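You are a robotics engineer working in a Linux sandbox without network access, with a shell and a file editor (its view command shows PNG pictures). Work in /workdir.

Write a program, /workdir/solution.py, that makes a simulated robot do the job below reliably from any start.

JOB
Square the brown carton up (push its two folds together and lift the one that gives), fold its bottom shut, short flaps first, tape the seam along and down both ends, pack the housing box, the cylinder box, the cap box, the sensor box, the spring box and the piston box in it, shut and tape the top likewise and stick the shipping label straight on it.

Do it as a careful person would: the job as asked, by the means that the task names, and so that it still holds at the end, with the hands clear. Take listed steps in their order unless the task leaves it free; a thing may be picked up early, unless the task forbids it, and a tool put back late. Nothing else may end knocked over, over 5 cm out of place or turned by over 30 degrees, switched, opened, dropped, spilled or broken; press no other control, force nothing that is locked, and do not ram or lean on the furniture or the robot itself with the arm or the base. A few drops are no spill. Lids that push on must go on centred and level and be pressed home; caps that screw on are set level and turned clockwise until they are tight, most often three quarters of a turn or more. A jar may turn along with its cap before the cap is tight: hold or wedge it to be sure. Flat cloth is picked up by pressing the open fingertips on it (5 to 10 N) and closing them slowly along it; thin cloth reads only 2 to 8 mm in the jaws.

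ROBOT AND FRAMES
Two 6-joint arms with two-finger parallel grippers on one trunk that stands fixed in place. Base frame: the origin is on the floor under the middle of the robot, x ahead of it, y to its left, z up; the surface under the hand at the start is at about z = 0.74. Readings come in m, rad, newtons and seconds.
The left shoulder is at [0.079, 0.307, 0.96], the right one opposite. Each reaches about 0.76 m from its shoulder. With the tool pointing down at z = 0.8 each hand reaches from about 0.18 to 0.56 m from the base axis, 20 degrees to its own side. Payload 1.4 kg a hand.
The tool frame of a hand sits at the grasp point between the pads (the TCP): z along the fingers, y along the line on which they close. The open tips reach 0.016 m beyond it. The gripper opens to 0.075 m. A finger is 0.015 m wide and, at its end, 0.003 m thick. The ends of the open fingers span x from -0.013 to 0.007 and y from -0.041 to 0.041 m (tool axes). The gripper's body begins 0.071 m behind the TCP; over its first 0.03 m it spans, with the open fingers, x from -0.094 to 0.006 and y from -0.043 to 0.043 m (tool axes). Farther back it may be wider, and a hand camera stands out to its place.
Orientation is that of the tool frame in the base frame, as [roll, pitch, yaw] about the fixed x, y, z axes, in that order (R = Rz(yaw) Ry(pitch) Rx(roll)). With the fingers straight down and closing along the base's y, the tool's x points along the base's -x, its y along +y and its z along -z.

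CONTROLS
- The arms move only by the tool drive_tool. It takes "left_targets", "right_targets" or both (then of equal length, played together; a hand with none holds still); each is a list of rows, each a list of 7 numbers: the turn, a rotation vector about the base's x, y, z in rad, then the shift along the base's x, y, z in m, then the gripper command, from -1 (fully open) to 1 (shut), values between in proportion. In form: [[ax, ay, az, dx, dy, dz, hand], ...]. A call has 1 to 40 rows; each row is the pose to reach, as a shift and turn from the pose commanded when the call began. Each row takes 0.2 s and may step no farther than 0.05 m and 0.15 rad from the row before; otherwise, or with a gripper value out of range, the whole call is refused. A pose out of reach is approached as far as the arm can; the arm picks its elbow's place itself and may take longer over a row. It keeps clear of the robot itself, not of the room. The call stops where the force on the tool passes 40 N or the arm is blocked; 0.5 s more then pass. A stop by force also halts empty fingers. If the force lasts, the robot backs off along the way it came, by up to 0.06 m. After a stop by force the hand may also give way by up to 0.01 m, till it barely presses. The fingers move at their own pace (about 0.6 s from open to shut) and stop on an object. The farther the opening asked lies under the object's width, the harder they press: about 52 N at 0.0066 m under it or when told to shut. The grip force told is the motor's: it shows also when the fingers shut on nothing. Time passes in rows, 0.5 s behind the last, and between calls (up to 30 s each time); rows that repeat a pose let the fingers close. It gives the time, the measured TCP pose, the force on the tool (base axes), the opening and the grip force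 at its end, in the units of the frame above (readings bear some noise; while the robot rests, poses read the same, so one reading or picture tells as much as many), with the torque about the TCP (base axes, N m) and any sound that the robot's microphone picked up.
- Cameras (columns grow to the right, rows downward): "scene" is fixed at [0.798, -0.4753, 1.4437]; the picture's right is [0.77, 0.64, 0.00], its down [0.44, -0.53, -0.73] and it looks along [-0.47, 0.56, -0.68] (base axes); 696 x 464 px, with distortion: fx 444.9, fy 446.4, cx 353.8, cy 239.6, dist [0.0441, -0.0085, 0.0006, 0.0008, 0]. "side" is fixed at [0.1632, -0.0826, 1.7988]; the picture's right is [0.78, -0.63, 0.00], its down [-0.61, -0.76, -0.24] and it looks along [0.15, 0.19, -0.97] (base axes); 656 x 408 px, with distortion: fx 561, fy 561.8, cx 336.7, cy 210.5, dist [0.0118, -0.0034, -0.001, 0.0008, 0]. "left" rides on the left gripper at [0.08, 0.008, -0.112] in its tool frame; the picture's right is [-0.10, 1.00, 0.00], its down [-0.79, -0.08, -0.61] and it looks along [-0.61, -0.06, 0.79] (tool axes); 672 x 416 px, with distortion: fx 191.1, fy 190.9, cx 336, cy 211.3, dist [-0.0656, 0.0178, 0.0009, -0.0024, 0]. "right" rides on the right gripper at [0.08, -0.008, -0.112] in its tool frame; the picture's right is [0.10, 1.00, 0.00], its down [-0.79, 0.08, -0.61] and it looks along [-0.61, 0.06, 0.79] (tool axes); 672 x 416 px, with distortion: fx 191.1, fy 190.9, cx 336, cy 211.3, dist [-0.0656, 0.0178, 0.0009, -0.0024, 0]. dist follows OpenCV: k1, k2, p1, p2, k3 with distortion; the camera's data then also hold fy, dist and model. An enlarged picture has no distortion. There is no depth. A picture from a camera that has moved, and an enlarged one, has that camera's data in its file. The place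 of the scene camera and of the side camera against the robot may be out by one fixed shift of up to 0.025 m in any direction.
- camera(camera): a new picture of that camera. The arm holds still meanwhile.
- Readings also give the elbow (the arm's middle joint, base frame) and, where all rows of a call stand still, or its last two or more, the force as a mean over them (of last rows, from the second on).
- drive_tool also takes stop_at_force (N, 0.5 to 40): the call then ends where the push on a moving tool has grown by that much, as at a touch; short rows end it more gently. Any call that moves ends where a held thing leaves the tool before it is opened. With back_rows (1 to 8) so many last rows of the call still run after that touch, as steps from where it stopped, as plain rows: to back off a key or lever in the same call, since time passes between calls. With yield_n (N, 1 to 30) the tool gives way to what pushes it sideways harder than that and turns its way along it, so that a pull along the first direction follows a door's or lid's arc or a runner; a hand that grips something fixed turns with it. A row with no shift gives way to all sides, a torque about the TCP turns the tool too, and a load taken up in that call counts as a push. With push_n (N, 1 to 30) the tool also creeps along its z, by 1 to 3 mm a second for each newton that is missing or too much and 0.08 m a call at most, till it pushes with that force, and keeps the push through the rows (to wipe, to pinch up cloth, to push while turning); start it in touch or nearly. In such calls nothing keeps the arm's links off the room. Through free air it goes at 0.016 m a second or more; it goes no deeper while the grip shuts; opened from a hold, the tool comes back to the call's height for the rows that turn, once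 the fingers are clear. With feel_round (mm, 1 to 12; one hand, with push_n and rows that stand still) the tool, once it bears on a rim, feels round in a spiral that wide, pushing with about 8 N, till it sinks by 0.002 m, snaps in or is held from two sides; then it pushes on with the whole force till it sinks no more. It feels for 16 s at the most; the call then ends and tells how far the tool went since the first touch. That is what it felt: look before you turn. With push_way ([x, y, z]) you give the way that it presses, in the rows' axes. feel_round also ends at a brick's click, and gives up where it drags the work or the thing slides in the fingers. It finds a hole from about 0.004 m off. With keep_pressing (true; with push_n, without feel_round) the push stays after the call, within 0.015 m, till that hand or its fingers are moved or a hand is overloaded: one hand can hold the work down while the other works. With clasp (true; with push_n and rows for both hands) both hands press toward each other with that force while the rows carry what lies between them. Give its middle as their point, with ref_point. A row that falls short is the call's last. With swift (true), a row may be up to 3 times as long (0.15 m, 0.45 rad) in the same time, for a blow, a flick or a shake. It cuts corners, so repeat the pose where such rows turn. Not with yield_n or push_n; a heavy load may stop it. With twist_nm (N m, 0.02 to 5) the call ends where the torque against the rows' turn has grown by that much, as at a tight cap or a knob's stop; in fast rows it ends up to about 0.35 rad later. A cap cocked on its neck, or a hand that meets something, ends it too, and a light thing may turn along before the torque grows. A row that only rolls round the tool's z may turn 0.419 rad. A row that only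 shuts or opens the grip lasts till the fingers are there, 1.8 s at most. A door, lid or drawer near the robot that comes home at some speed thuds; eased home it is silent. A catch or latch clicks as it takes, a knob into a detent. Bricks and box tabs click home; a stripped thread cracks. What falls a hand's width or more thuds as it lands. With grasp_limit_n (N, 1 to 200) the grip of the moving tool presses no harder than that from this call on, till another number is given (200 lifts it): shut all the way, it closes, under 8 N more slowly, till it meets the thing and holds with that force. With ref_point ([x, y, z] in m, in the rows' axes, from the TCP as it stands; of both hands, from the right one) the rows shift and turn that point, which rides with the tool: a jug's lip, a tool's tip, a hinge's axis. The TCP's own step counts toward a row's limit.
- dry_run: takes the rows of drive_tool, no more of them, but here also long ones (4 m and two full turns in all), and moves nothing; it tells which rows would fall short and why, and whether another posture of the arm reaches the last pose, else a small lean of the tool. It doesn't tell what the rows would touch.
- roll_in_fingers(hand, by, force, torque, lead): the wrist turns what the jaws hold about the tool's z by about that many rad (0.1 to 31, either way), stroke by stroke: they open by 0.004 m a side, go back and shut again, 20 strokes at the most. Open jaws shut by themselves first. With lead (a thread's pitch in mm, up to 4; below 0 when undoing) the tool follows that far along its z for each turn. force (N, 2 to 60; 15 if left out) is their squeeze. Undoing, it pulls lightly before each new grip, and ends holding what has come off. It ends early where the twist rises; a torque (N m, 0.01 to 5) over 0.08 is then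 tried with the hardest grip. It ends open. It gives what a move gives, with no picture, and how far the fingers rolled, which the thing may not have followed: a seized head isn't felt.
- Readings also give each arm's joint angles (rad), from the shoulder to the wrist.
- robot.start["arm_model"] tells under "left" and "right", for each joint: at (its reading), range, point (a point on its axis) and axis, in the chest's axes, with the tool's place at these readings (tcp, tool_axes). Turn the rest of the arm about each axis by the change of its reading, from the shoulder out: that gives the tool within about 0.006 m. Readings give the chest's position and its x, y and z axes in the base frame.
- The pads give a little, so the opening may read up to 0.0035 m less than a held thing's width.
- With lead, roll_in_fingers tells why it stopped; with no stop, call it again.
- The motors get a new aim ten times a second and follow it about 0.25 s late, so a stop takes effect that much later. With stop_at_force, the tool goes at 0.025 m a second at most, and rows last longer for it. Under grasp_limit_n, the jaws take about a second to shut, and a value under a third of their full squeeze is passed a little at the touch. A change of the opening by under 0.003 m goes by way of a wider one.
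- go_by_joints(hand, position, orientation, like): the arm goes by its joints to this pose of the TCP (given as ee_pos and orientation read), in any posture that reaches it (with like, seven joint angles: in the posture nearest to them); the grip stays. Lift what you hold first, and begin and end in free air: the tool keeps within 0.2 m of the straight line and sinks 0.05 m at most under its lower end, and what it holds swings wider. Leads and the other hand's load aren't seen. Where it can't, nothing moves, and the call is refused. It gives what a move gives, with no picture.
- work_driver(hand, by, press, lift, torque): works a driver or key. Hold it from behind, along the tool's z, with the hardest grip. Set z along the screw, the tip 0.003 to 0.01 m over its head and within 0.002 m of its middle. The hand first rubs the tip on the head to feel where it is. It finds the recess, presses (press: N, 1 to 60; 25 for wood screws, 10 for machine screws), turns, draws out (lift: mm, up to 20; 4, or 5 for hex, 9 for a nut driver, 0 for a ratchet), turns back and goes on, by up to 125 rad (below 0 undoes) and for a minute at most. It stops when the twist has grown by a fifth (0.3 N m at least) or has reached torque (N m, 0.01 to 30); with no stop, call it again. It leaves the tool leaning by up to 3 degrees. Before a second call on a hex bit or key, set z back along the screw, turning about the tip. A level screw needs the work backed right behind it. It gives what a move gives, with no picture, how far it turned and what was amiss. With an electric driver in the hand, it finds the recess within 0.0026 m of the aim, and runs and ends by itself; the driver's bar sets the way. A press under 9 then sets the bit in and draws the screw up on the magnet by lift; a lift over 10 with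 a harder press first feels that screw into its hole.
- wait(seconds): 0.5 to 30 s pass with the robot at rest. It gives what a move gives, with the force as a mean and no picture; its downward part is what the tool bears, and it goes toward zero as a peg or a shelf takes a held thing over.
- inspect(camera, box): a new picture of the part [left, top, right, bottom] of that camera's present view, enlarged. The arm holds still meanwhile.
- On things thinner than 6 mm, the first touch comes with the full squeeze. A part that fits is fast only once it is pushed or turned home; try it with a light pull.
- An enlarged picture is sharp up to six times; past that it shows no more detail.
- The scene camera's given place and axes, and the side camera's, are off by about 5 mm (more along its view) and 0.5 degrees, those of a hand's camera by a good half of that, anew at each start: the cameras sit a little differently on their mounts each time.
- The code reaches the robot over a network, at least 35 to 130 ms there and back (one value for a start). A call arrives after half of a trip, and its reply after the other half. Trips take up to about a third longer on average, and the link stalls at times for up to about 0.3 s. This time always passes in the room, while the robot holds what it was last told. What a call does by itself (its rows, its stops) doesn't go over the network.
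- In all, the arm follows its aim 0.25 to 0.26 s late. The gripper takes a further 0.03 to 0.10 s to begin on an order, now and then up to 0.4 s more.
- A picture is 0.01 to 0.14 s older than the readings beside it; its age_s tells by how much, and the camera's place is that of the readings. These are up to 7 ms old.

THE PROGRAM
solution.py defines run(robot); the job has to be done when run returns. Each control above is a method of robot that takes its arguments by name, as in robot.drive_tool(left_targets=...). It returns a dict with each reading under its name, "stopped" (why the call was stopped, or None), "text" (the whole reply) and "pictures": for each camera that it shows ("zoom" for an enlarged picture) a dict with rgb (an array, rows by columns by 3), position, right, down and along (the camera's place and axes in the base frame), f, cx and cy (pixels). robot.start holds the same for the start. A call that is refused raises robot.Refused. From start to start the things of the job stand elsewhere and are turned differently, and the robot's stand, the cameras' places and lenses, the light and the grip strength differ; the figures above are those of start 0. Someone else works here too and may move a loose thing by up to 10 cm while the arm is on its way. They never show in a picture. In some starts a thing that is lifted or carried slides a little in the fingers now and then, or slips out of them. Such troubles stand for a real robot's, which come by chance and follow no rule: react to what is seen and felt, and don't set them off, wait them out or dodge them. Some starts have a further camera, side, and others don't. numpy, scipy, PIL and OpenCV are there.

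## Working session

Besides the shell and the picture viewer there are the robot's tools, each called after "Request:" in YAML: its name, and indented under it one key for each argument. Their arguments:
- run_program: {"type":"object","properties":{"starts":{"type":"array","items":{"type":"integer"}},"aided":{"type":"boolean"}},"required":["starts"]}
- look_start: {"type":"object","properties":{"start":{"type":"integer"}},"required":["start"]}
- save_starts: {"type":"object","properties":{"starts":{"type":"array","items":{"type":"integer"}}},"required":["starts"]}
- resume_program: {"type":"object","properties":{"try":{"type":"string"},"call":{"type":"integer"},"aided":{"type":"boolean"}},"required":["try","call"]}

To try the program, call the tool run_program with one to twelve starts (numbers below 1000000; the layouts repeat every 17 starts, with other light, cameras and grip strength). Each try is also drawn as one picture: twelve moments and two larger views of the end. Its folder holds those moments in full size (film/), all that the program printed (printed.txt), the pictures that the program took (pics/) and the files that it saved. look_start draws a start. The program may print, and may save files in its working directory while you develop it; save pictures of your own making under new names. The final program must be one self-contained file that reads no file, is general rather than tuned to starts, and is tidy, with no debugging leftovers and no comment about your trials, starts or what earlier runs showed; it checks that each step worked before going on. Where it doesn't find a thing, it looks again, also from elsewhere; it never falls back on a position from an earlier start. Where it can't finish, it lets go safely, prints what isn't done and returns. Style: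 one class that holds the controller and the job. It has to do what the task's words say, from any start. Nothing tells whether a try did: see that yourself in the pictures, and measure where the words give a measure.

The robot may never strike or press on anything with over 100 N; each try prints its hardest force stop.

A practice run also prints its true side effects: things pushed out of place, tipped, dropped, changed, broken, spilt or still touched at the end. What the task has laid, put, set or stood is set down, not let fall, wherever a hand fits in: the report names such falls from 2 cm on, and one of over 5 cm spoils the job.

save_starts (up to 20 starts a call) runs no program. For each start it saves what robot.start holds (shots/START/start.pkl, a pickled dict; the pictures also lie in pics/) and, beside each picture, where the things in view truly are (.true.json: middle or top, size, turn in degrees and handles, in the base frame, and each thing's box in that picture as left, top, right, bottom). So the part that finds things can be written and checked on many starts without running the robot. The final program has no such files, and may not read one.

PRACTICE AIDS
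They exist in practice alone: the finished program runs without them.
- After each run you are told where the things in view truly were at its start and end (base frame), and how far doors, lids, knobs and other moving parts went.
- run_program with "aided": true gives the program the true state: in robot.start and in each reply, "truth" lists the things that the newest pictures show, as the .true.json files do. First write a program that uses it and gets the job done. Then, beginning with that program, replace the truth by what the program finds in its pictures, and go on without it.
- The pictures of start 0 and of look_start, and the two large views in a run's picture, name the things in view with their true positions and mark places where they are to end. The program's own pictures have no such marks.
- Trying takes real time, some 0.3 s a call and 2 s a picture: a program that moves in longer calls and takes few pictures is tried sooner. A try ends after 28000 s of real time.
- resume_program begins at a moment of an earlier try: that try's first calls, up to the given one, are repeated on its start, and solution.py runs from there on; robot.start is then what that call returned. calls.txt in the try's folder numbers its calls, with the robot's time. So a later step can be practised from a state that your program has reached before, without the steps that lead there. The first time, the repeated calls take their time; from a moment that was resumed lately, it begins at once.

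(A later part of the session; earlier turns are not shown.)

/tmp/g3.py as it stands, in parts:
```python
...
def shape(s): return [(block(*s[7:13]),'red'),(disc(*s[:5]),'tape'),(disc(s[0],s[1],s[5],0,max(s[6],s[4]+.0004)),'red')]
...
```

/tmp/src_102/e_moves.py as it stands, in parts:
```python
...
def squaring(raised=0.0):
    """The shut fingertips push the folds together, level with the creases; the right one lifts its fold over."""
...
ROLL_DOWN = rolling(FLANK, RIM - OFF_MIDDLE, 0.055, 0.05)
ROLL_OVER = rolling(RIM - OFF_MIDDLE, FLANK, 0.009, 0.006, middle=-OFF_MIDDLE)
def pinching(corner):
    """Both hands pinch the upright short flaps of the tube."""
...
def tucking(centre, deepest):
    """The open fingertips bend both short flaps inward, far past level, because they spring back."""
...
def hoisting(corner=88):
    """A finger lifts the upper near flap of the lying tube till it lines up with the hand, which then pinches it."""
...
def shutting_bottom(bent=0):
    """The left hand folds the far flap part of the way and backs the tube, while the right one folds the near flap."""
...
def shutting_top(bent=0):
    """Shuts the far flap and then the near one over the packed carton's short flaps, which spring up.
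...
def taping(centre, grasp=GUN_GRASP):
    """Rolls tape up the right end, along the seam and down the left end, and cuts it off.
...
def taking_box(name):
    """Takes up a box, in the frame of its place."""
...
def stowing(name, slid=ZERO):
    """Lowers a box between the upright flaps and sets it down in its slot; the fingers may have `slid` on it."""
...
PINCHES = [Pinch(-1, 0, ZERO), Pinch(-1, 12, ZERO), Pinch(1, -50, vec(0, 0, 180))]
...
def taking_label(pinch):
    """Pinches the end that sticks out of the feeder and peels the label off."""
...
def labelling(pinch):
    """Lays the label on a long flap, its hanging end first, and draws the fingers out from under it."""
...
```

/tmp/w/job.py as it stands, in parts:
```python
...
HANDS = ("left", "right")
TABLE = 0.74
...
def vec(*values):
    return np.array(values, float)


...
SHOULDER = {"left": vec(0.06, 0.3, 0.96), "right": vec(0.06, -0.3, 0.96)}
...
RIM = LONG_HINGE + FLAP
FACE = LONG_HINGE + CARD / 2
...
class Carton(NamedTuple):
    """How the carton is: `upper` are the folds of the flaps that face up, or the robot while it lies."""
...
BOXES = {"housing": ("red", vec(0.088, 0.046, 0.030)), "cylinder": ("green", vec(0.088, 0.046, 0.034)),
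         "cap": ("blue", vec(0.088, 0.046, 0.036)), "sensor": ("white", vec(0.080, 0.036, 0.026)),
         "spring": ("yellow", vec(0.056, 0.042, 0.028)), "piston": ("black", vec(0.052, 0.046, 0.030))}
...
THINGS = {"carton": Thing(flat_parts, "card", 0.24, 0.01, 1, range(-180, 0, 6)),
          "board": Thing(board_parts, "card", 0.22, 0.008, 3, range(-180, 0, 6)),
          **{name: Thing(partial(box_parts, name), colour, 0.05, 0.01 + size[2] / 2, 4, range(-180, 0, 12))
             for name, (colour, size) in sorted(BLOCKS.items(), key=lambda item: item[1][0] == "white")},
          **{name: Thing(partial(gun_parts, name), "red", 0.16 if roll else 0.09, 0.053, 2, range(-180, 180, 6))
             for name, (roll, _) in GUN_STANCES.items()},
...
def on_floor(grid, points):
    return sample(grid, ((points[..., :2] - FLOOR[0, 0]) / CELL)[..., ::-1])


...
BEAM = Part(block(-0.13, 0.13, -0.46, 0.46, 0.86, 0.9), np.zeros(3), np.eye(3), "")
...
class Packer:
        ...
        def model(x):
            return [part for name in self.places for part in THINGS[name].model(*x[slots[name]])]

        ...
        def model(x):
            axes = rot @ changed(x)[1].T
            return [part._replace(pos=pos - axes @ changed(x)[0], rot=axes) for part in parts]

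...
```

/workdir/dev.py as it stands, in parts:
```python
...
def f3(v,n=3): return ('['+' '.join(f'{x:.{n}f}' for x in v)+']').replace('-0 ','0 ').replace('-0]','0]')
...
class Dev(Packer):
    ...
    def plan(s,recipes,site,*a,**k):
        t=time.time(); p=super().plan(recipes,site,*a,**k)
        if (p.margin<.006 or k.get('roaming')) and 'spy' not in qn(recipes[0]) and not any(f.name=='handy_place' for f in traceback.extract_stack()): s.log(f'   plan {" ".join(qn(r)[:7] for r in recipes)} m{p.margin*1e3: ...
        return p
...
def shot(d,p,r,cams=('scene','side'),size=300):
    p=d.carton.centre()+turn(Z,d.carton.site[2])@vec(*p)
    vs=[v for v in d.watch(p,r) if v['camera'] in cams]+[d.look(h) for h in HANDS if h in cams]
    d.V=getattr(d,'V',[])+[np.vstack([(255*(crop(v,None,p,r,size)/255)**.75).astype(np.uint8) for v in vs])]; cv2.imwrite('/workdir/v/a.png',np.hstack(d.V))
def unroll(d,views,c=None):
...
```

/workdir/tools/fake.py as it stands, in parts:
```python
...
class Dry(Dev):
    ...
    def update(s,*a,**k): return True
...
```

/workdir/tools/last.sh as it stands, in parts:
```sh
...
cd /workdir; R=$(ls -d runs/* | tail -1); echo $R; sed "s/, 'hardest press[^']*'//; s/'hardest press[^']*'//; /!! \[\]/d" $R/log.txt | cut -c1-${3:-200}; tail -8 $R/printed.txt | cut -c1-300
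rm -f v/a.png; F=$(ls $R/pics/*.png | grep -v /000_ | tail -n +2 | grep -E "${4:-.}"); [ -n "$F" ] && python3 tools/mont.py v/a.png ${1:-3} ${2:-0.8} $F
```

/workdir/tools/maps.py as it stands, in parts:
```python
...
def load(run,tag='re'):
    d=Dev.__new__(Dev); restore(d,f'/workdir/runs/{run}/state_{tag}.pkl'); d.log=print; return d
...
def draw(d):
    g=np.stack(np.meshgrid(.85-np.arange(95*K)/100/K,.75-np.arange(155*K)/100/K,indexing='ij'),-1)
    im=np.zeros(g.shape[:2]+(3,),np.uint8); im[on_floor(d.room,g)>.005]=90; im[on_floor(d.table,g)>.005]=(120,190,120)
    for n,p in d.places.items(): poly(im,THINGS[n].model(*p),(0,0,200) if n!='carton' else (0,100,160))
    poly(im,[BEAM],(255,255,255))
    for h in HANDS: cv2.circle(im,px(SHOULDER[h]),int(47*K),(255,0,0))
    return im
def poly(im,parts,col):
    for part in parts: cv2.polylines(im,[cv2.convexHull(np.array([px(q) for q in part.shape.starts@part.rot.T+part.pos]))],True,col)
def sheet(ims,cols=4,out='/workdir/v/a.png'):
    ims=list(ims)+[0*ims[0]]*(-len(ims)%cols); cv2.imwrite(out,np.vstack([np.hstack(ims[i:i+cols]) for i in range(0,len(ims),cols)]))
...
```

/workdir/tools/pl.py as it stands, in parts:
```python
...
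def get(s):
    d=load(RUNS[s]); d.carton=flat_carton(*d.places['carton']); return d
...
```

View /workdir/runs/103_start187/film.png

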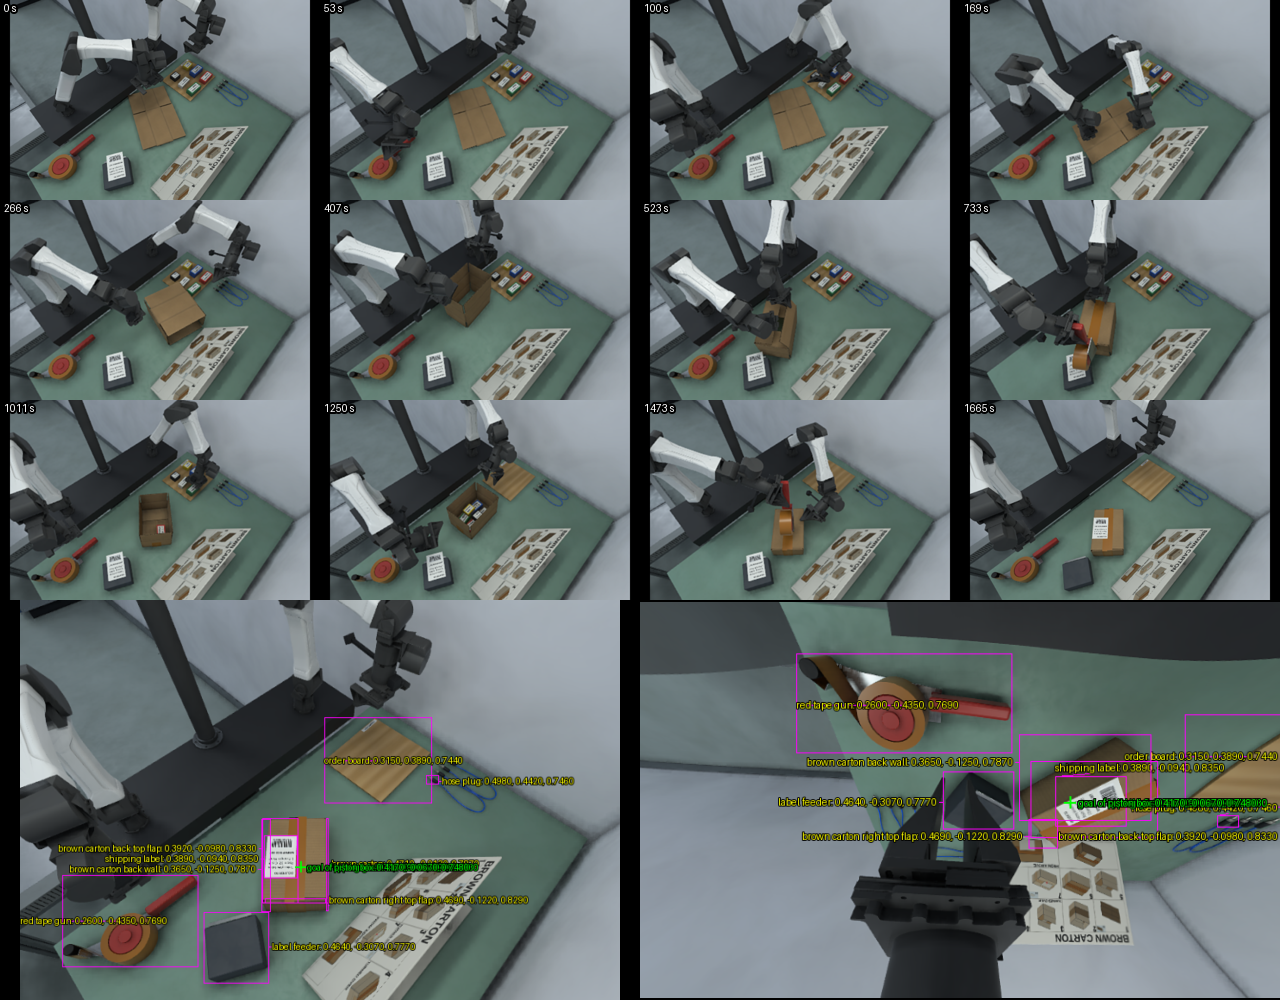

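```bash
cd /workdir; cat > tools/ends.py <<'E'
"""montage of a clean run's last hand views (top) and its bottom-tape check: python3 tools/ends.py RUN"""
import sys,glob,os,json,cv2,numpy as np
def groups(d):
    P=sorted(glob.glob(d+'/pics/*.png'),key=lambda p:int(os.path.basename(p).split('_')[0]))
    return [P[i:i+3] for i in range(len(P)-2) if [p.split('_')[-1][:-4] for p in P[i:i+3]]==['zoom','left','right']]
def mid(p,w=85,size=200):
    im=cv2.imread(p); j=json.load(open(p[:-3]+'json')); h,W=im.shape[:2]
    a=np.degrees(np.arctan2(j['right'][2],-j['down'][2])); c=(j['cx'],j['cy']-j['f']*np.tan(np.radians(27)))
    f=im.astype(float)+4; r=np.log(f[...,2]/f[...,0]); r-=np.median(r); m=cv2.GaussianBlur((r>.45).astype(np.float32),(0,0),25)
    yy,xx=np.mgrid[:h,:W]; m*=np.hypot(xx-c[0],yy-c[1])<70; c=np.unravel_index(m.argmax(),m.shape)[::-1]
    M=cv2.getRotationMatrix2D((float(c[0]),float(c[1])),a,size/2/w*191/j['f']); M[:,2]+=size/2-np.array(c); o=cv2.warpAffine(im,M,(size,size),flags=cv2.INTER_CUBIC)
    return (o*110./np.median(o)).clip(0,255).astype(np.uint8)
def tape(p):
    f=mid(p).astype(float)[40:160,40:160]+4; r=np.log(f[...,2]/f[...,0]); return (r>np.median(r)+.35).mean()
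rows=[]
for d in sorted(glob.glob(f'/workdir/runs/{sys.argv[1]}_*')):
    G=groups(d); t=[min(tape(g[1]),tape(g[2]))>.06 for g in G]
    k=next((i for i in range(5,len(G)-1) if t[i] and not t[i+1]),0)
    while t[k-1] and k>0 and len(sys.argv)<3 and not t[k+1]: k-=1
    r=np.hstack([mid(G[k][1]),mid(G[k][2]),mid(G[-1][1]),mid(G[-1][2])]); cv2.putText(r,d[-3:],(3,16),0,.6,(0,255,255),2); rows.append(r)
rows+=[0*rows[0]]*(len(rows)%2); n=len(rows)//2
cv2.imwrite('/workdir/v/a.png',np.hstack([np.vstack(rows[:n]),np.vstack(rows[n:])]))
E
python3 tools/ends.py 103
```

```text
(no output)
```

View /workdir/v/a.png

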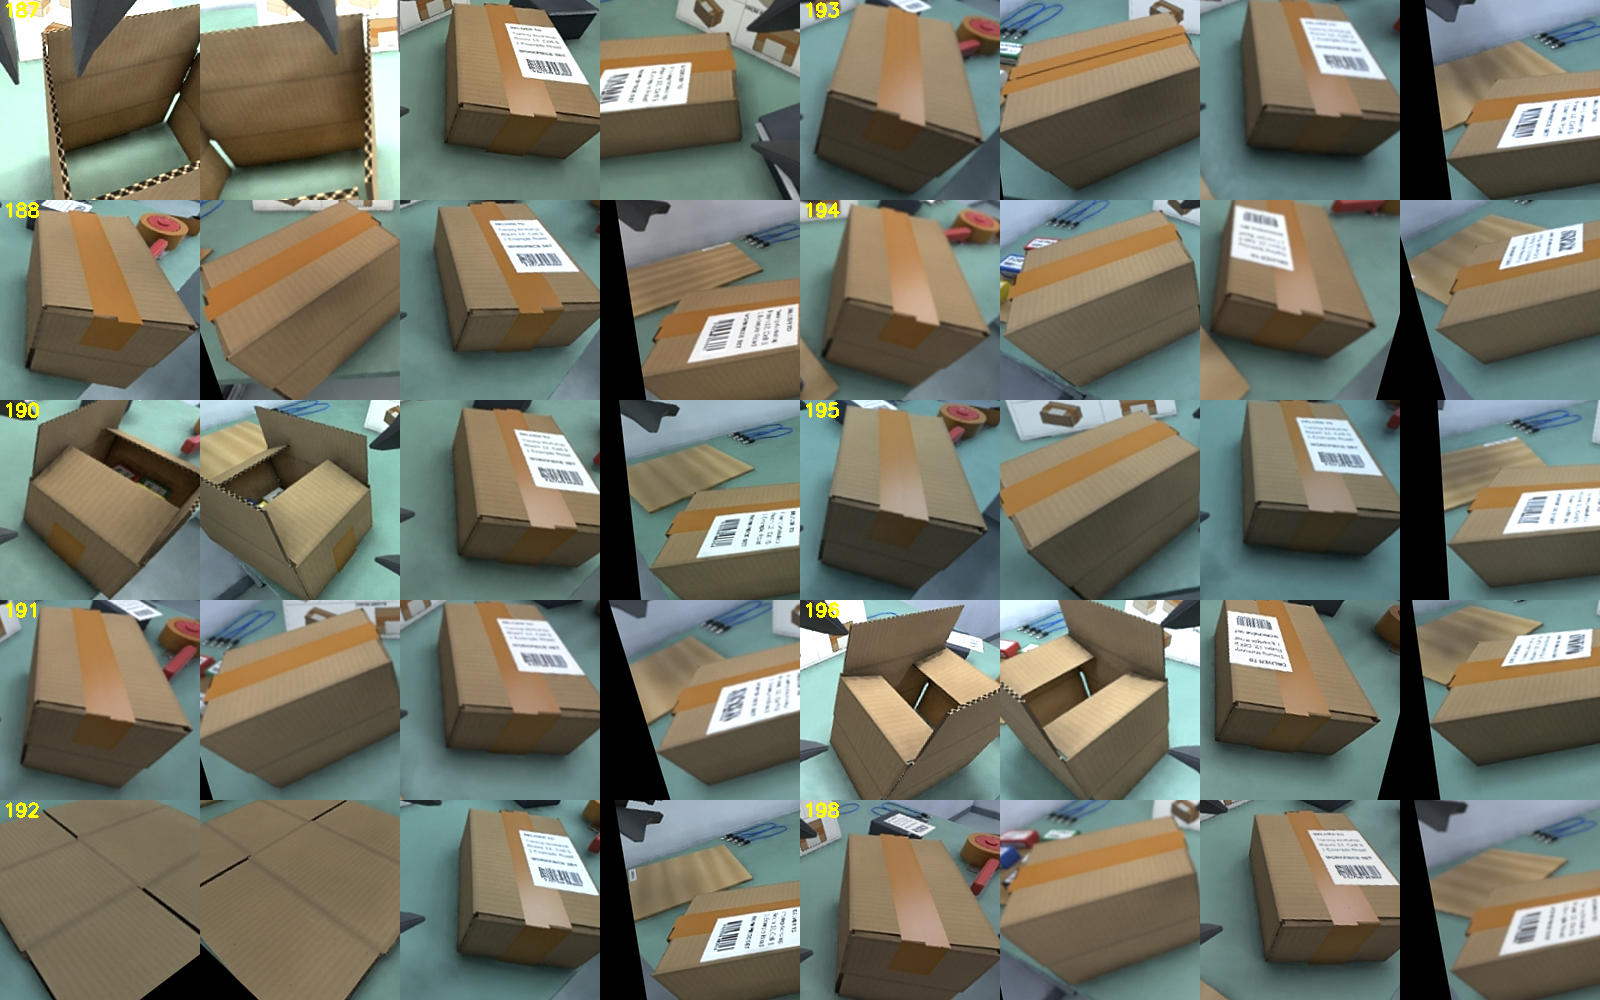

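```bash
cd /workdir; cat runs/101_start121/log.txt | cut -c1-220 | head -30; cat tools/maps.py; python3 - <<'E'
import cv2,numpy as np
d='/workdir/runs/101_start121/pics/'
a=cv2.imread(d+'000_scene.png'); b=cv2.imread(d+'000_side.png')
b=cv2.resize(b,(int(b.shape[1]*a.shape[0]/b.shape[0]),a.shape[0])); cv2.imwrite('/workdir/v/a.png',np.hstack([a,b]))
E
```

```text
#2 look_ro R 
#4 look_ro RF[2 5 2] 
#6 look_ro R 
#8 look_ro R 
#9 look_ro RF[4 -3 2] 
#11 look_ro R 
#13 look_ro R 
#15 look_ro R 
#17 look_ro RF[5 0 3] 
#19 look_ro R 
#20 look_ro R 
#23 look_ro L 
#25 look_ro L 
#27 look_ro L 
#29 look_ro L 
#30 look_ro L 
#32 look_ro L 
#34 look_ro L 
#36 look_ro L 
#38 look_ro L 
#40 look_ro L 
#41 look_ro L 
err  car[-10 -1 0] boa[-6 0 -1] hou[-9 0 0] cyl[-6 0 0] cap[-8 -1 -1] spr[-8 -2 0] pis[-7 -1 0] sen[-6 0 -1] lab[-13 1 -1]
=== survey call 45 t=131 real=153 cpu=18
   plan squarin hoistin m-77  8s
   plan squarin hoistin m-44 [304 -199 -104] 46s
   fit4 0.62 [292 -129 -128] c2 [0 1 0 -1] err[0 -1 0 0]
#59 perform L R carton[312 -191 742 -108 0]
#60 perform L R 
   fit4 0.74 [302 -191 -108] c3 [0 0 1 -1] err[1 0 1 0]
import sys; sys.path.insert(0,'/workdir')
from dev import *
def load(run,tag='re'):
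    d=Dev.__new__(Dev); restore(d,f'/workdir/runs/{run}/state_{tag}.pkl'); d.log=print; return d
RUNS={**{s:f'048_start{s}' for s in(0,1,3,4,5,6,7,9,12,13,14,16)},2:'047_start2',10:'047_start10',15:'047_start15',8:'047_start161'}
K=3
def px(p): return tuple(np.round([(.75-p[1])*100*K,(.85-p[0])*100*K]).astype(int).tolist())
def draw(d):
    g=np.stack(np.meshgrid(.85-np.arange(95*K)/100/K,.75-np.arange(155*K)/100/K,indexing='ij'),-1)
    im=np.zeros(g.shape[:2]+(3,),np.uint8); im[on_floor(d.room,g)>.005]=90; im[on_floor(d.table,g)>.005]=(120,190,120)
    for n,p in d.places.items(): poly(im,THINGS[n].model(*p),(0,0,200) if n!='carton' else (0,100,160))
    poly(im,[BEAM],(255,255,255))
    for h in HANDS: cv2.circle(im,px(SHOULDER[h]),int(47*K),(255,0,0))
    return im
def poly(im,parts,col):
    for part in parts: cv2.polylines(im,[cv2.convexHull(np.array([px(q) for q in part.shape.starts@part.rot.T+part.pos]))],True,col)
def sheet(ims,cols=4,out='/workdir/v/a.png'):
    ims=list(ims)+[0*ims[0]]*(-len(ims)%cols); cv2.imwrite(out,np.vstack([np.hstack(ims[i:i+cols]) for i in range(0,len(ims),cols)]))
if __name__=='__main__':
    ims=[]
    for s in sorted(RUNS):
        try: im=draw(load(RUNS[s]))
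        except Exception as e: print(s,repr(e)); continue
        cv2.putText(im,str(s),(5,20),0,.7,(255,255,255),2); ims.append(im)
    sheet(ims)
```

View /workdir/v/a.png

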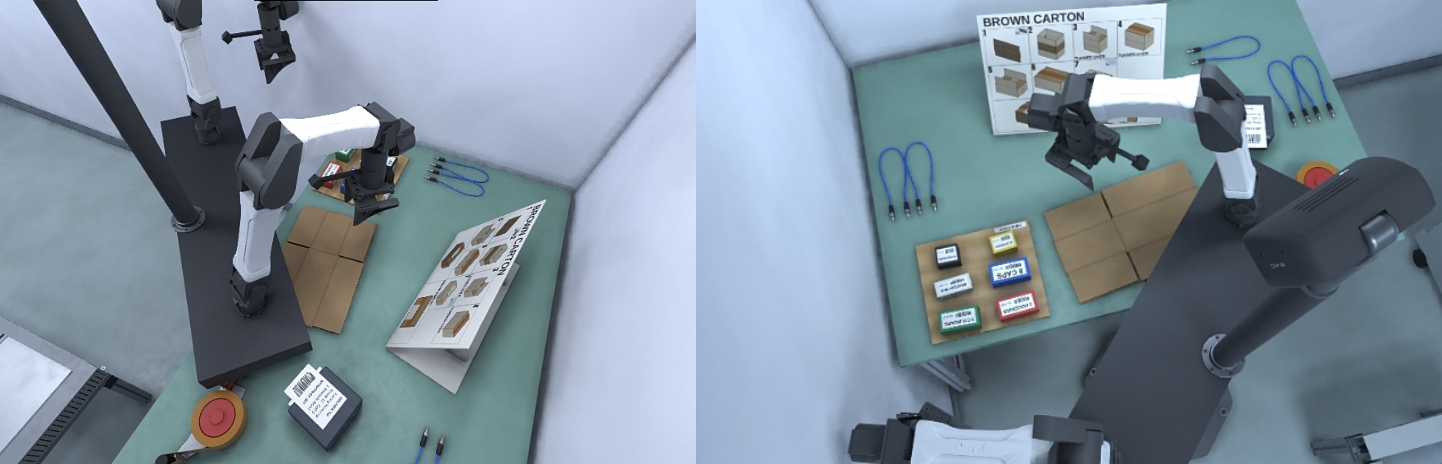

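```bash
cd /workdir; sed -n 30,60p runs/101_start121/log.txt | cut -c1-160; sed -n 1,158p src/c_vision.py
```

```text
   fit4 0.74 [302 -191 -108] c3 [0 0 1 -1] err[1 0 1 0]
   fit4 0.54 [301 -190 -110] c3 [0 1 -2 -2] err[-2 2 0 -2]
   plan squarin hoistin m-44  2s
   plan squarin hoistin m-45 [308 -200 -104] 34s
   plan squarin m-44  4s
FAIL square_up RuntimeError('there is no room to work') square_up:1950 begin:1913 steps_for:1905
=== fail67 call 67 t=222 real=315 cpu=63
#68 let_go L R 
#72 park R leaflet[565 -433 873 -144 0]
   fit4 0.76 [302 -191 -108] c3 [0 0 0 0] err[1 0 1 0]
=== recover81 call 81 t=308 real=387 cpu=69
   plan squarin hoistin m-42  2s
   plan squarin hoistin m-22 [291 -246 -103] 28s
   fit4 0.74 [300 -192 -108] c3 [0 1 0 -4] err[-1 -1 1 0]
#89 perform LF[-5 9 0] R carton[305 -245 742 -103 0]
#90 perform LF[-7 11 -2] R 
   fit4 0.74 [294 -245 -103] c3 [0 1 2 -2] err[-1 0 1 0]
   plan squarin hoistin m-20  7s
   plan squarin hoistin m-29 [284 -241 -100] 47s
   plan squarin m-20  4s
   fit4 0.65 [293 -244 -103] c4 [1 3 -2 -2] err[-1 1 2 0]
#106 square_ Le[-1 1 31] Re[0 3 45]  !! stopped in row 6 (right hand): the force on the tool passed its limit at 40 N (the readings are from after the stop); th
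FAIL square_up RuntimeError('stopped in row 6 (right hand): the force on the tool passed its limit at 40 N (the readings are from after the stop); the commanded
=== fail106 call 106 t=425 real=567 cpu=113
#107 let_go Le[-1 0 4] Re[-1 -2 -4] 
   fit4 0.78 [293 -246 -103] c3 [1 4 -3 -3] err[-1 -1 1 0]
=== recover121 call 121 t=486 real=622 cpu=121
   plan squarin hoistin m-20  7s
   plan squarin hoistin m-37 [265 -239 -99] 34s
   plan squarin m-19  2s
   fit4 0.76 [293 -244 -103] c4 [1 6 -4 -2] err[-1 0 2 0]

# ---------------------------------------------------------------- models of the things

Prism = namedtuple("Prism", "normals offsets starts ends faces")
Part = namedtuple("Part", "shape pos rot colour")


def prism(corners, low, high):
    """A convex solid: a polygon, given anticlockwise, drawn out along z."""
    corners = np.asarray(corners, float)
    count = len(corners)
    index = np.arange(count)
    sides = np.roll(corners, -1, 0) - corners
    normals = np.column_stack([sides[:, 1], -sides[:, 0], 0 * index]) / np.linalg.norm(sides, axis=1)[:, None]
    foot, top = (np.column_stack([corners, np.full(count, z)]) for z in (low, high))
    return Prism(np.vstack([normals, -Z, Z]), np.r_[(normals * foot).sum(1), -low, high],
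                 np.vstack([foot, top, foot]), np.vstack([np.roll(foot, -1, 0), np.roll(top, -1, 0), top]),
                 np.column_stack([np.tile(index, 3), np.r_[[count] * count, [count + 1] * count, np.roll(index, 1)]]))


def block(x0, x1, y0, y1, z0, z1):
    return prism([(x0, y0), (x1, y0), (x1, y1), (x0, y1)], z0, z1)


def disc(x, y, radius, low, high):
    return prism([(x + radius * cos(a), y + radius * sin(a)) for a in range(0, 360, 15)], low, high)


LENGTH, WIDTH, FLAP, CARD = 0.22, 0.15, 0.075, 0.0035
SHORT_HINGE, LONG_HINGE = 0.042, 0.0455
END = LENGTH / 2 + CARD
FLANK = WIDTH / 2 + CARD
RIM = LONG_HINGE + FLAP
FACE = LONG_HINGE + CARD / 2
WALLS = [block(-half, half, 0, CARD, -hinge, hinge)
         for half, hinge in ((WIDTH / 2, SHORT_HINGE), (LENGTH / 2, LONG_HINGE))]
FLAPS = [block(-half + 0.003, half - 0.003, -CARD / 2, CARD / 2, 0, FLAP) for half in (WIDTH / 2, LENGTH / 2)]


def carton_parts(centre, axes, corner=90, upper=(0, 0, 0, 0), lower=(0, 0, 0, 0)):
    """Walls and flaps. The axes are length u, width v and tube w; sides go +u, +v, -u, -v."""
    u, v, w = axes.T
    slant = cos(corner) * u + sin(corner) * v
    parts = []
    for index in range(4):
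        sign, long = (1, 1, -1, -1)[index], index % 2
        middle = centre + sign * (WIDTH / 2 * slant if long else LENGTH / 2 * u)
        out = sign * (v if long else cross(slant, w))
        parts.append(Part(WALLS[long], middle, frame(w, y=out), "card"))
        for up, fold in ((w, upper[index]), (-w, lower[index])):
            hinge = middle + CARD / 2 * out + (LONG_HINGE if long else SHORT_HINGE) * up
            rot = frame(cos(fold) * up - sin(fold) * out, x=cross(out, up))
            parts.append(Part(FLAPS[long], hinge, rot, "card"))
    return parts


class Carton(NamedTuple):
    """How the carton is: `upper` are the folds of the flaps that face up, or the robot while it lies."""
    site: np.ndarray
    corner: float = 2
    upper: tuple = (0, 0, 0, 0)
    lower: float = 0
    lying: bool = True

    def centre(self):
        if self.lying:
            slant = cos(self.corner) * heading(self.site[2]) + sin(self.corner) * Z
            return vec(*self.site[:2], TABLE + CARD) + WIDTH / 2 * slant
        return vec(*self.site[:2], TABLE + (FACE if self.lower else RIM))

    def parts(self):
        axes = turn(Z, self.site[2]) @ turn(X, 90 * self.lying)
        return carton_parts(self.centre(), axes, self.corner, self.upper, [self.lower] * 4)


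def flat_carton(x, y, yaw):
    """The flat carton with its middle at x, y. A carton's site is the middle of what it rests on."""
    return Carton(vec(x, y, yaw) - WIDTH / 2 * heading(yaw))


@lru_cache(64)
def flat_parts(x, y, yaw):
    return flat_carton(x, y, yaw).parts()


BOARD_TOP = TABLE + 0.008
BOXES = {"housing": ("red", vec(0.088, 0.046, 0.030)), "cylinder": ("green", vec(0.088, 0.046, 0.034)),
         "cap": ("blue", vec(0.088, 0.046, 0.036)), "sensor": ("white", vec(0.080, 0.036, 0.026)),
         "spring": ("yellow", vec(0.056, 0.042, 0.028)), "piston": ("black", vec(0.052, 0.046, 0.030))}
FALLEN = {f"{name} on {side}": (colour, size[order]) for name, (colour, size) in BOXES.items()
          for side, order in (("end", [1, 2, 0]), ("edge", [0, 2, 1]))}
BLOCKS = {**BOXES, **FALLEN}
BOX_SHAPES = {name: block(-size[0] / 2, size[0] / 2, -size[1] / 2, size[1] / 2, 0, size[2])
              for name, (_, size) in BLOCKS.items()}
BOARD_SIZE = vec(0.27, 0.24)
BOARD = block(*np.outer(BOARD_SIZE, (-0.5, 0.5)).flat, 0, BOARD_TOP - TABLE)


@lru_cache(64)
def box_parts(name, x, y, yaw):
    return [Part(BOX_SHAPES[name], vec(x, y, BOARD_TOP), turn(Z, yaw), BLOCKS[name][0])]


def board_parts(x, y, yaw):
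    return [Part(BOARD, vec(x, y, TABLE), turn(Z, yaw), "card")]


# The gun's frame: x from the handle to the roller, -y toward the work, z up while it lies on its side.
ROLLER, ROLLER_RADIUS = vec(0.142, -0.049, 0), 0.011
GUN = [(block(-0.15, -0.025, -0.0275, -0.0075, -0.015, 0.015), "red"),
       (disc(0.035, 0.0095, 0.053, -0.024, 0.024), "card"), (disc(0.035, 0.0095, 0.037, -0.0245, 0.0245), "red"),
       (block(0.115, 0.15, -0.06, -0.024, -0.026, 0.027), ""),
       (prism([(-0.037, -0.032), (0.145, -0.057), (0.15, -0.047), (0.07, 0.023), (-0.037, 0.023)], -0.029, -0.026), "")]

# The ways in which the gun may rest, each a quarter turn on from the one before: its roll and its pitch.
GUN_STANCES = {"gun": (0, 0), "gun on roller": (90, 6), "gun on hub": (180, 0), "gun on roll": (270, 22)}


def resting_gun(stance, tipped=0):
    """The gun's position and turn in the frame of its place, when it is tipped so far from a stance."""
    roll, pitch = GUN_STANCES[stance]
    rot = turn(X, tipped) @ turn(Y, -pitch) @ turn(X, roll)
    return (TABLE - min((shape.starts @ rot[2]).min() for shape, _ in GUN)) * Z, rot


def gun_parts(stance, x, y, yaw):
    pos, rot = resting_gun(stance)
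    return [Part(shape, pos + vec(x, y, 0), turn(Z, yaw) @ rot, colour) for shape, colour in GUN]


# The label's frame: x along its length, away from the end that sticks out of the feeder.
LABEL_LENGTH, LABEL_WIDTH, FEEDER_HEIGHT = 0.114, 0.076, 0.075
LABEL = block(-LABEL_LENGTH / 2, LABEL_LENGTH / 2, -LABEL_WIDTH / 2, LABEL_WIDTH / 2, -0.0002, 0.0002)
FEEDER = block(-0.034, 0.084, -0.06, 0.06, -FEEDER_HEIGHT, -0.001)


def label_parts(middle, slope, x, y, yaw):
    """A label with its middle at this point of a site's frame."""
    return [Part(LABEL, vec(x, y, 0) + turn(Z, yaw) @ middle, turn(Z, yaw) @ turn(Y, slope), "paper")]


def feeder_parts(x, y, yaw):
    label, = label_parts((TABLE + FEEDER_HEIGHT) * Z, 0, x, y, yaw)
    return [label, label._replace(shape=FEEDER, colour="")]


# A thing's model by x, y and yaw; the colour, width and height of the patch that it shows; how many
# such patches are worth a closer look; and the yaws to try.
Thing = namedtuple("Thing", "model colour width height patches yaws")
THINGS = {"carton": Thing(flat_parts, "card", 0.24, 0.01, 1, range(-180, 0, 6)),
          "board": Thing(board_parts, "card", 0.22, 0.008, 3, range(-180, 0, 6)),
          **{name: Thing(partial(box_parts, name), colour, 0.05, 0.01 + size[2] / 2, 4, range(-180, 0, 12))
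             for name, (colour, size) in sorted(BLOCKS.items(), key=lambda item: item[1][0] == "white")},
          **{name: Thing(partial(gun_parts, name), "red", 0.16 if roll else 0.09, 0.053, 2, range(-180, 180, 6))
             for name, (roll, _) in GUN_STANCES.items()},
          "label": Thing(feeder_parts, "paper", 0.08, FEEDER_HEIGHT, 4, range(-110, 70, 10))}
SOUGHT = [name for name in THINGS if " on " not in name]
```

```bash
cd /tmp/w; cat > /tmp/c3.py <<'E'
import sys; sys.path.insert(0,'/workdir/tools')
from pl import *
import maps
maps.K=6
def px(p): return tuple(np.round([(.75-p[1])*100*6,(.85-p[0])*100*6]).astype(int).tolist())
d=load('101_start121','survey'); d.log=lambda *a:0
g=np.stack(np.meshgrid(.85-np.arange(115*6)/600,.75-np.arange(165*6)/600,indexing='ij'),-1)
im=np.zeros(g.shape[:2]+(3,),np.uint8); im[on_floor(d.room,g)>.005]=90; im[on_floor(d.table,g)>.005]=(120,190,120)
for n,p in d.places.items(): poly(im,THINGS[n].model(*p),(0,0,200) if n!='carton' else (0,100,160)); print(n,f3(p))
poly(im,[BEAM],(255,255,255))
for h in HANDS: cv2.circle(im,px(SHOULDER[h]),int(47*6),(255,0,0))
cv2.imwrite('/workdir/v/a.png',im)
for k,t in d.truth.items():
    if 'carton' not in k and 'box' not in k: print(k,t.get('centre'),t.get('yaw'),t.get('handles'))
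for f in glob.glob('/workdir/shots/*/pics/*.true.json'):
    if int(f.split('/')[3])%17==2:
        for t in (lambda j:j if isinstance(j,list) else j.get('things',[]))(json.load(open(f))):
            if 'gun' in t['name']: print(f,t)
print(list(d.cameras))
E
python3 /tmp/c3.py
```

```text
carton [0.245 -0.187 -128.104]
board [0.491 0.097 -135.579]
housing [0.380 0.109 -133.390]
cylinder [0.475 0.201 -138.295]
cap [0.437 0.052 -136.761]
spring [0.488 -0.001 -131.309]
piston [0.582 0.091 -137.379]
sensor [0.531 0.144 -132.684]
gun [-0.074 -0.529 81.636]
label [0.126 -0.532 -61.151]
shipping label [0.139, -0.533, 0.815] -150.0 None
order board [0.497, 0.097, 0.744] 45.0 None
label feeder [0.152, -0.556, 0.777] -150.0 None
['scene', 'right', 'left', 'side']
```

View /workdir/v/a.png

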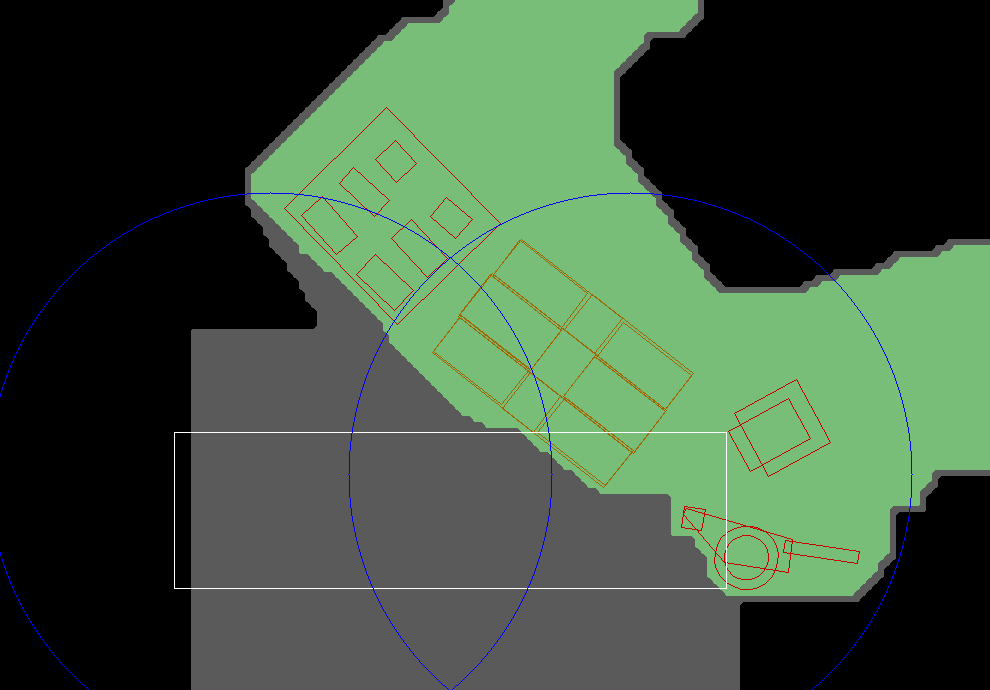

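```bash
cd /tmp/w; cat > /tmp/c4.py <<'E'
import sys; sys.path.insert(0,'/workdir/tools')
from pl import *
def f(k):
    d=load('101_start121','survey'); d.log=lambda *a:0
    k,nob=k
    if nob:
        for n in ['board',*BOXES]: d.places.pop(n)
    S=vec(.33,-.15,-75); up=Carton(S,90,lying=False); sh=Carton(S,90,lower=90,lying=False); c=TABLE+RIM; t=TABLE+FACE
    J={'squar':([squaring()],d.carton),'hoist':([hoisting()],Carton(S,90)),'tuck':([tucking(c,170),pinching(90)],up),'shutb':([shutting_bottom(),taping(c)],up),'roll':([ROLL_DOWN,ROLL_OVER],up),
       'pack':([stowing(b) for b in BOXES],sh),'tuckt':([tucking(t,124)],sh),'shutt':([shutting_top(),taping(t)],sh),'label':([labelling(PINCHES[1])],sh)}
    if k=='take':
        return ' '.join(f"{n}:{max(d.plan([taking_box(n)],d.places[n]+by*Z,['carton',n,'board']).margin for by in (0,180))*1e3:.0f}" for n in BOXES)+' label '+' '.join(f"{d.plan([taking_label(p)],d.places['label'],['carton','label','board']).margin*1e3:.0f}" for p in PINCHES)
    r,ca=J[k]
    return f'{k} {nob} '+P(d,r,ca.site,roaming=ca)[1].split(')')[0]
for o in Pool(2).imap(f,[(k,0) for k in 'take squar hoist tuck shutb roll pack tuckt shutt label'.split()]+[(k,1) for k in ('squar','tuck','shutb','shutt')]): print(o,flush=True)
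E
time python3 /tmp/c4.py; cd /workdir; sed -n 39,93p src/e_moves.py; grep -n "^BEAM\|^POLE\|^STAND\|^EASE" src/*.py
```

```text
housing:12 cylinder:-20 cap:13 sensor:6 spring:5 piston:-7 label -145 -168 -139
squar 0 -18 c17.4 0.6rc (0.25,-0.23,-94
hoist 0 4 c1.2 0.0lc (0.29,-0.14,-151
tuck 0 2 c2.3 0.0rj (0.36,-0.17,-112
shutb 0 0 c3.5 1.21rc (0.39,-0.13,-46
roll 0 3 c2.2 1.2rc (0.31,-0.36,-117
pack 0 12 c0.1 2.0lj (0.28,-0.10,-84
tuckt 0 12 c0.1 0.0rj (0.31,-0.14,-90
shutt 0 -8 c10.0 things (0.42,-0.10,-38
label 0 12 c0.1 0.7rc (0.39,-0.19,-66
squar 1 -19 c17.9 0.6rc (0.25,-0.22,-95
tuck 1 6 c1.7 0.0rj (0.42,-0.12,-103
shutb 1 10 c0.7 0.17lj (0.42,-0.08,-23
shutt 1 0 c3.9 0.12lc (0.43,-0.08,-30
def pressing():
    """Both hands press on the flat carton, so that it slides along with them."""
    def steps(*choice):
        def both(height, force, **how):
            return Step(*(touching(vec(x, y, TABLE + height), leaning(along, away, heading(yaw)), 0, -force * Z)
                          for x, y, along, away, yaw in (choice[:5], choice[5:])), **how)

        return [both(0.1, 0), both(0.025, 0), both(0.008, 4, pace=0.005, hold=1)]

    return Recipe(steps, [(-0.08, -0.05, 0.02), (-0.04, 0, 0.04), (-15, 15, 35), (-10, 10, 40), (-150, -90, -30),
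                          (0.13, 0.19, 0.23), (-0.04, 0, 0.04), (-35, -15, 15), (-10, 10, 40), (-150, -90, -30)])


def squaring(raised=0.0):
    """The shut fingertips push the folds together, level with the creases; the right one lifts its fold over."""
    def steps(aside, spare, *leans):
        def tip(side, x, z, force):
            return touching(vec(x, aside, TABLE + z), leaning(-32 * side, leans[side > 0], -Y - 0.22 * side * X), 0,
                            force, CORNER)

        def left(back=0.0, up=0.0, force=ZERO):
            return tip(-1, -END - back, 0.0025 + up, force)

        def right(angle, radius=0.15, push=0):
            return tip(1, 0.111 + radius * cos(angle), 0.0084 + raised + radius * sin(angle), -push * X)

        beside = right(0, 0.152 + spare)
        return [Step(left(spare, 0.1), shifted(beside, 0.1 * Z)), Step(left(spare, 0.02), shifted(beside, 0.02 * Z)),
                Step(left(spare, -0.003, -5 * Z), shifted(beside, -0.008 * Z, force=-5 * Z), 0.004, 1),
                Step(left(spare, 0.002), beside, 0.004), Step(left(0.002), right(0, 0.155), 0.004, exact=True),
                Step(left(-0.005), right(0, 0.146), 0.004),
                *(Step(left(0, 0, push * X - min(push, 5) * Z), right(angle, 0.15 - angle / 25000, push), 0.008)
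                  for angle, push in ((0, 16), (12, 16), (25, 13), (45, 6), (60, 4), (80, 3), (105, 2))),
                Step(left(0.01, 0.05), right(108, 0.145)), Step(left(0.12, 0.2)),
                *(Step(None, right(angle, radius), 0.008, hold) for angle, radius, hold in
                  ((125, 0.143, 0), (148, 0.143, 8), (138, 0.153, 0), (120, 0.158, 0), (100, 0.164, 0),
                   (75, 0.172, 0), (65, 0.21, 0)))]

    return Recipe(steps, [(-0.025, -0.005, 0.02), (0.005, 0.011, 0.012), (2, 7, 35), (2, 7, 35)])


def clasping(point):
    """The shut fingertips press on both ends of the carton, level with this point between them."""
    def steps(*leans):
        def both(spare, up=0.0, **how):
            return Step(*(touching(point + side * (END + 0.002 + spare) * X + up * Z,
                                   leaning(-side * along, away, -Y - 0.42 * side * X), 0,
                                   ZERO if spare else -7 * side * X, CORNER)
                          for side, (along, away) in ((-1, leans[:2]), (1, leans[2:]))), **how)

        return [both(0.04, 0.11), both(0.025), both(0.003, pace=0.01, exact=True), both(0, pace=0.005, hold=1)]

    return Recipe(steps, [(28, 36, 45), (0, 25, 55)] * 2)


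src/d_aims.py:108:BEAM = Part(block(-0.13, 0.13, -0.46, 0.46, 0.86, 0.9), np.zeros(3), np.eye(3), "")
src/d_aims.py:109:POLE = Part(disc(0, 0, 0.01, 0, 2), np.zeros(3), np.eye(3), "")
src/d_aims.py:110:STAND = planes([BEAM, POLE, BEAM._replace(shape=block(-0.13, 0.146, -0.46, 0.46, 0.6, 0.85))])
src/d_aims.py:112:EASE = 0.012
real	2m23.572s
user	4m0.883s
sys	0m0.406s
```

```bash
cd /tmp/w; cat > /tmp/c5.py <<'E'
import sys; sys.path.insert(0,'/workdir/tools')
from pl import *
best={}
for r in sorted(glob.glob('/workdir/runs/*/state_survey.pkl')):
    run=r.split('/')[3]
    if int(run[:3])>=85 and run[:3]!='102': best[int(run.split('start')[1])%17]=run
print(best)
ims=[]
for L in range(17):
    d=load(best[L],'survey'); T={}
    for f in glob.glob(f'/workdir/runs/{best[L]}/state_*.pkl'):
        T.update({k:v for k,v in pickle.load(open(f,'rb'))['truth'].items() if 'leaf' in k})
    t=T.get('leaflet')
    print(L,*[n[:3]+f3(d.places[n]*[100,100,1],0) for n in('carton','board','gun','label')],'hous',round(d.truth['housing box']['yaw']),t and ('leaf'+f3(np.r_[np.array(t['centre'][:2])*100,t['yaw']],0)),list(d.cameras)[3:])
    im=draw(d); cv2.putText(im,str(L),(5,20),0,.7,(255,255,255),2); ims.append(cv2.resize(im,None,fx=.8,fy=.8,interpolation=cv2.INTER_AREA))
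sheet(ims)
E
python3 /tmp/c5.py; cat /workdir/tools/fake.py
```

```text
{0: '101_start136', 1: '101_start137', 3: '100_start122', 5: '101_start124', 10: '101_start129', 12: '100_start148', 13: '100_start149', 14: '101_start150', 16: '100_start135', 9: '100_start145', 4: '101_start157', 7: '097_start143', 6: '101_start125', 15: '100_start134', 8: '097_start127', 11: '097_start130', 2: '101_start121'}
0 car[35 5 -26] boa[32 40 -88] gun[24 -43 -89] lab[44 -29 -30] hous -86 None ['side']
1 car[50 -6 -82] boa[46 35 -7] gun[39 -50 -82] lab[59 -37 15] hous 175 None []
2 car[25 -19 -128] boa[49 10 -136] gun[-7 -53 82] lab[13 -53 -61] hous 47 None ['side']
3 car[42 -1 -109] boa[44 39 -86] gun[39 -42 -96] lab[60 -29 18] hous -84 None ['side']
4 car[35 -11 -101] boa[36 28 -94] gun[37 -48 -89] lab[50 -46 -16] hous -92 None ['side']
5 car[47 -6 -93] boa[46 34 -105] gun[43 -46 -80] lab[59 -41 -17] hous -103 None ['side']
6 car[48 -14 -93] boa[42 28 -91] gun[38 -52 -109] lab[56 -45 -8] hous -89 None ['side']
7 car[44 -20 -92] boa[43 18 -83] gun[46 -55 -105] lab[63 -50 19] hous -82 None ['side']
8 car[45 -12 -93] boa[41 25 -11] gun[40 -53 -97] lab[58 -39 -13] hous 171 None ['side']
9 car[44 -9 -81] boa[41 31 -74] gun[34 -42 -81] lab[53 -42 31] hous -73 None []
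10 car[34 9 -91] boa[29 48 -91] gun[31 -34 -74] lab[48 -30 -19] hous -89 None []
11 car[45 -13 -89] boa[44 29 -70] gun[40 -50 -90] lab[58 -42 0] hous -70 None ['side']
12 car[40 12 -81] boa[41 46 -175] gun[41 -36 -92] lab[56 -29 -3] hous 7 None ['side']
13 car[42 -3 -98] boa[40 37 -76] gun[40 -36 -93] lab[55 -28 16] hous -75 None ['side']
14 car[52 -4 -62] boa[45 32 -85] gun[44 -42 -97] lab[65 -41 -1] hous 96 None ['side']
15 car[51 -15 -47] boa[44 21 -88] gun[42 -52 -87] lab[59 -47 -32] hous 93 None ['side']
16 car[35 3 -93] boa[28 44 -85] gun[27 -40 -100] lab[44 -27 -20] hous 96 None []
"""kinematic stand-in robot, for catching errors offline"""
import sys; sys.path.insert(0,'/workdir')
from dev import *
class Fake:
    Refused=ValueError
    def __init__(s,start): s.start=start; s.st={**start,'text':'','stopped':None}; s.rows=0
    def drive_tool(s,**k):
        s.st=dict(s.st)
        for h in HANDS:
            if h+'_targets' in k:
                T=np.array(k[h+'_targets']); T0=np.r_[[np.zeros(7)],T]
                assert len(T)<=40 and np.linalg.norm(np.diff(T0[:,3:6],axis=0),axis=1).max()<=.05 and max(np.linalg.norm(to_rotvec(from_rotvec(a[:3])@from_rotvec(b[:3]).T)) for a,b in zip(T0,T0[1:]))<=.15 and abs(T[:,6]).max()<=1
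                r=T[-1]; s.st[h+'_ee_pos']=s.st[h+'_ee_pos']+r[3:6]; s.st[h+'_orientation']=Rotation.from_matrix(from_rotvec(r[:3])@Rotation.from_euler('xyz',s.st[h+'_orientation']).as_matrix()).as_euler('xyz'); s.st[h+'_opening']=(1-r[6])*WIDE/2
        s.st['time_s']+=.2*len(T)+.6; return s.st
    def camera(s,**k): return s.st
    wait=go_by_joints=camera
class Dry(Dev):
    """no vision: everything is as expected"""
    def look(s,c): return None
    def move(s,*st): super().move(*(x._replace(grips=None,exact=False,short=None) for x in st))
    def watch(s,*a): return []
    def fit_carton(s,views,c,w): return c,.9
    def true_grasp(s,h,p,g): return g
    def keep(s,t): pass
    def merit(s,v,c,sh): return sh
    spans=0
    def span(s): s.spans+=1; return .37-.015*(1-s.spans%2)
    def note(s,*a): return ''
    def update(s,*a,**k): return True
    def tape_profile(s,v): return np.ones(3)
    def refind(s,v,m,g,*a): return g,.9
import dev
dev.fit=lambda v,m,g,*a,**k:(np.array(g),0,.9)
def dry(run,tag='re'):
    os.makedirs(f'/tmp/mock/{run}',exist_ok=True); os.chdir(f'/tmp/mock/{run}')
    d=Dry(None,f'/workdir/runs/{run}/state_{tag}.pkl'); d.robot=Fake({**d.readings,'pictures':{}})
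    if tag=='re': d.carton=flat_carton(*d.places['carton'])
    d.sent={h:d.read_pose(h) for h in HANDS}; d.aims={h:Aim(*d.true_pose(h),d.aims[h].opening,load=d.aims[h].load) for h in HANDS}; return d
```

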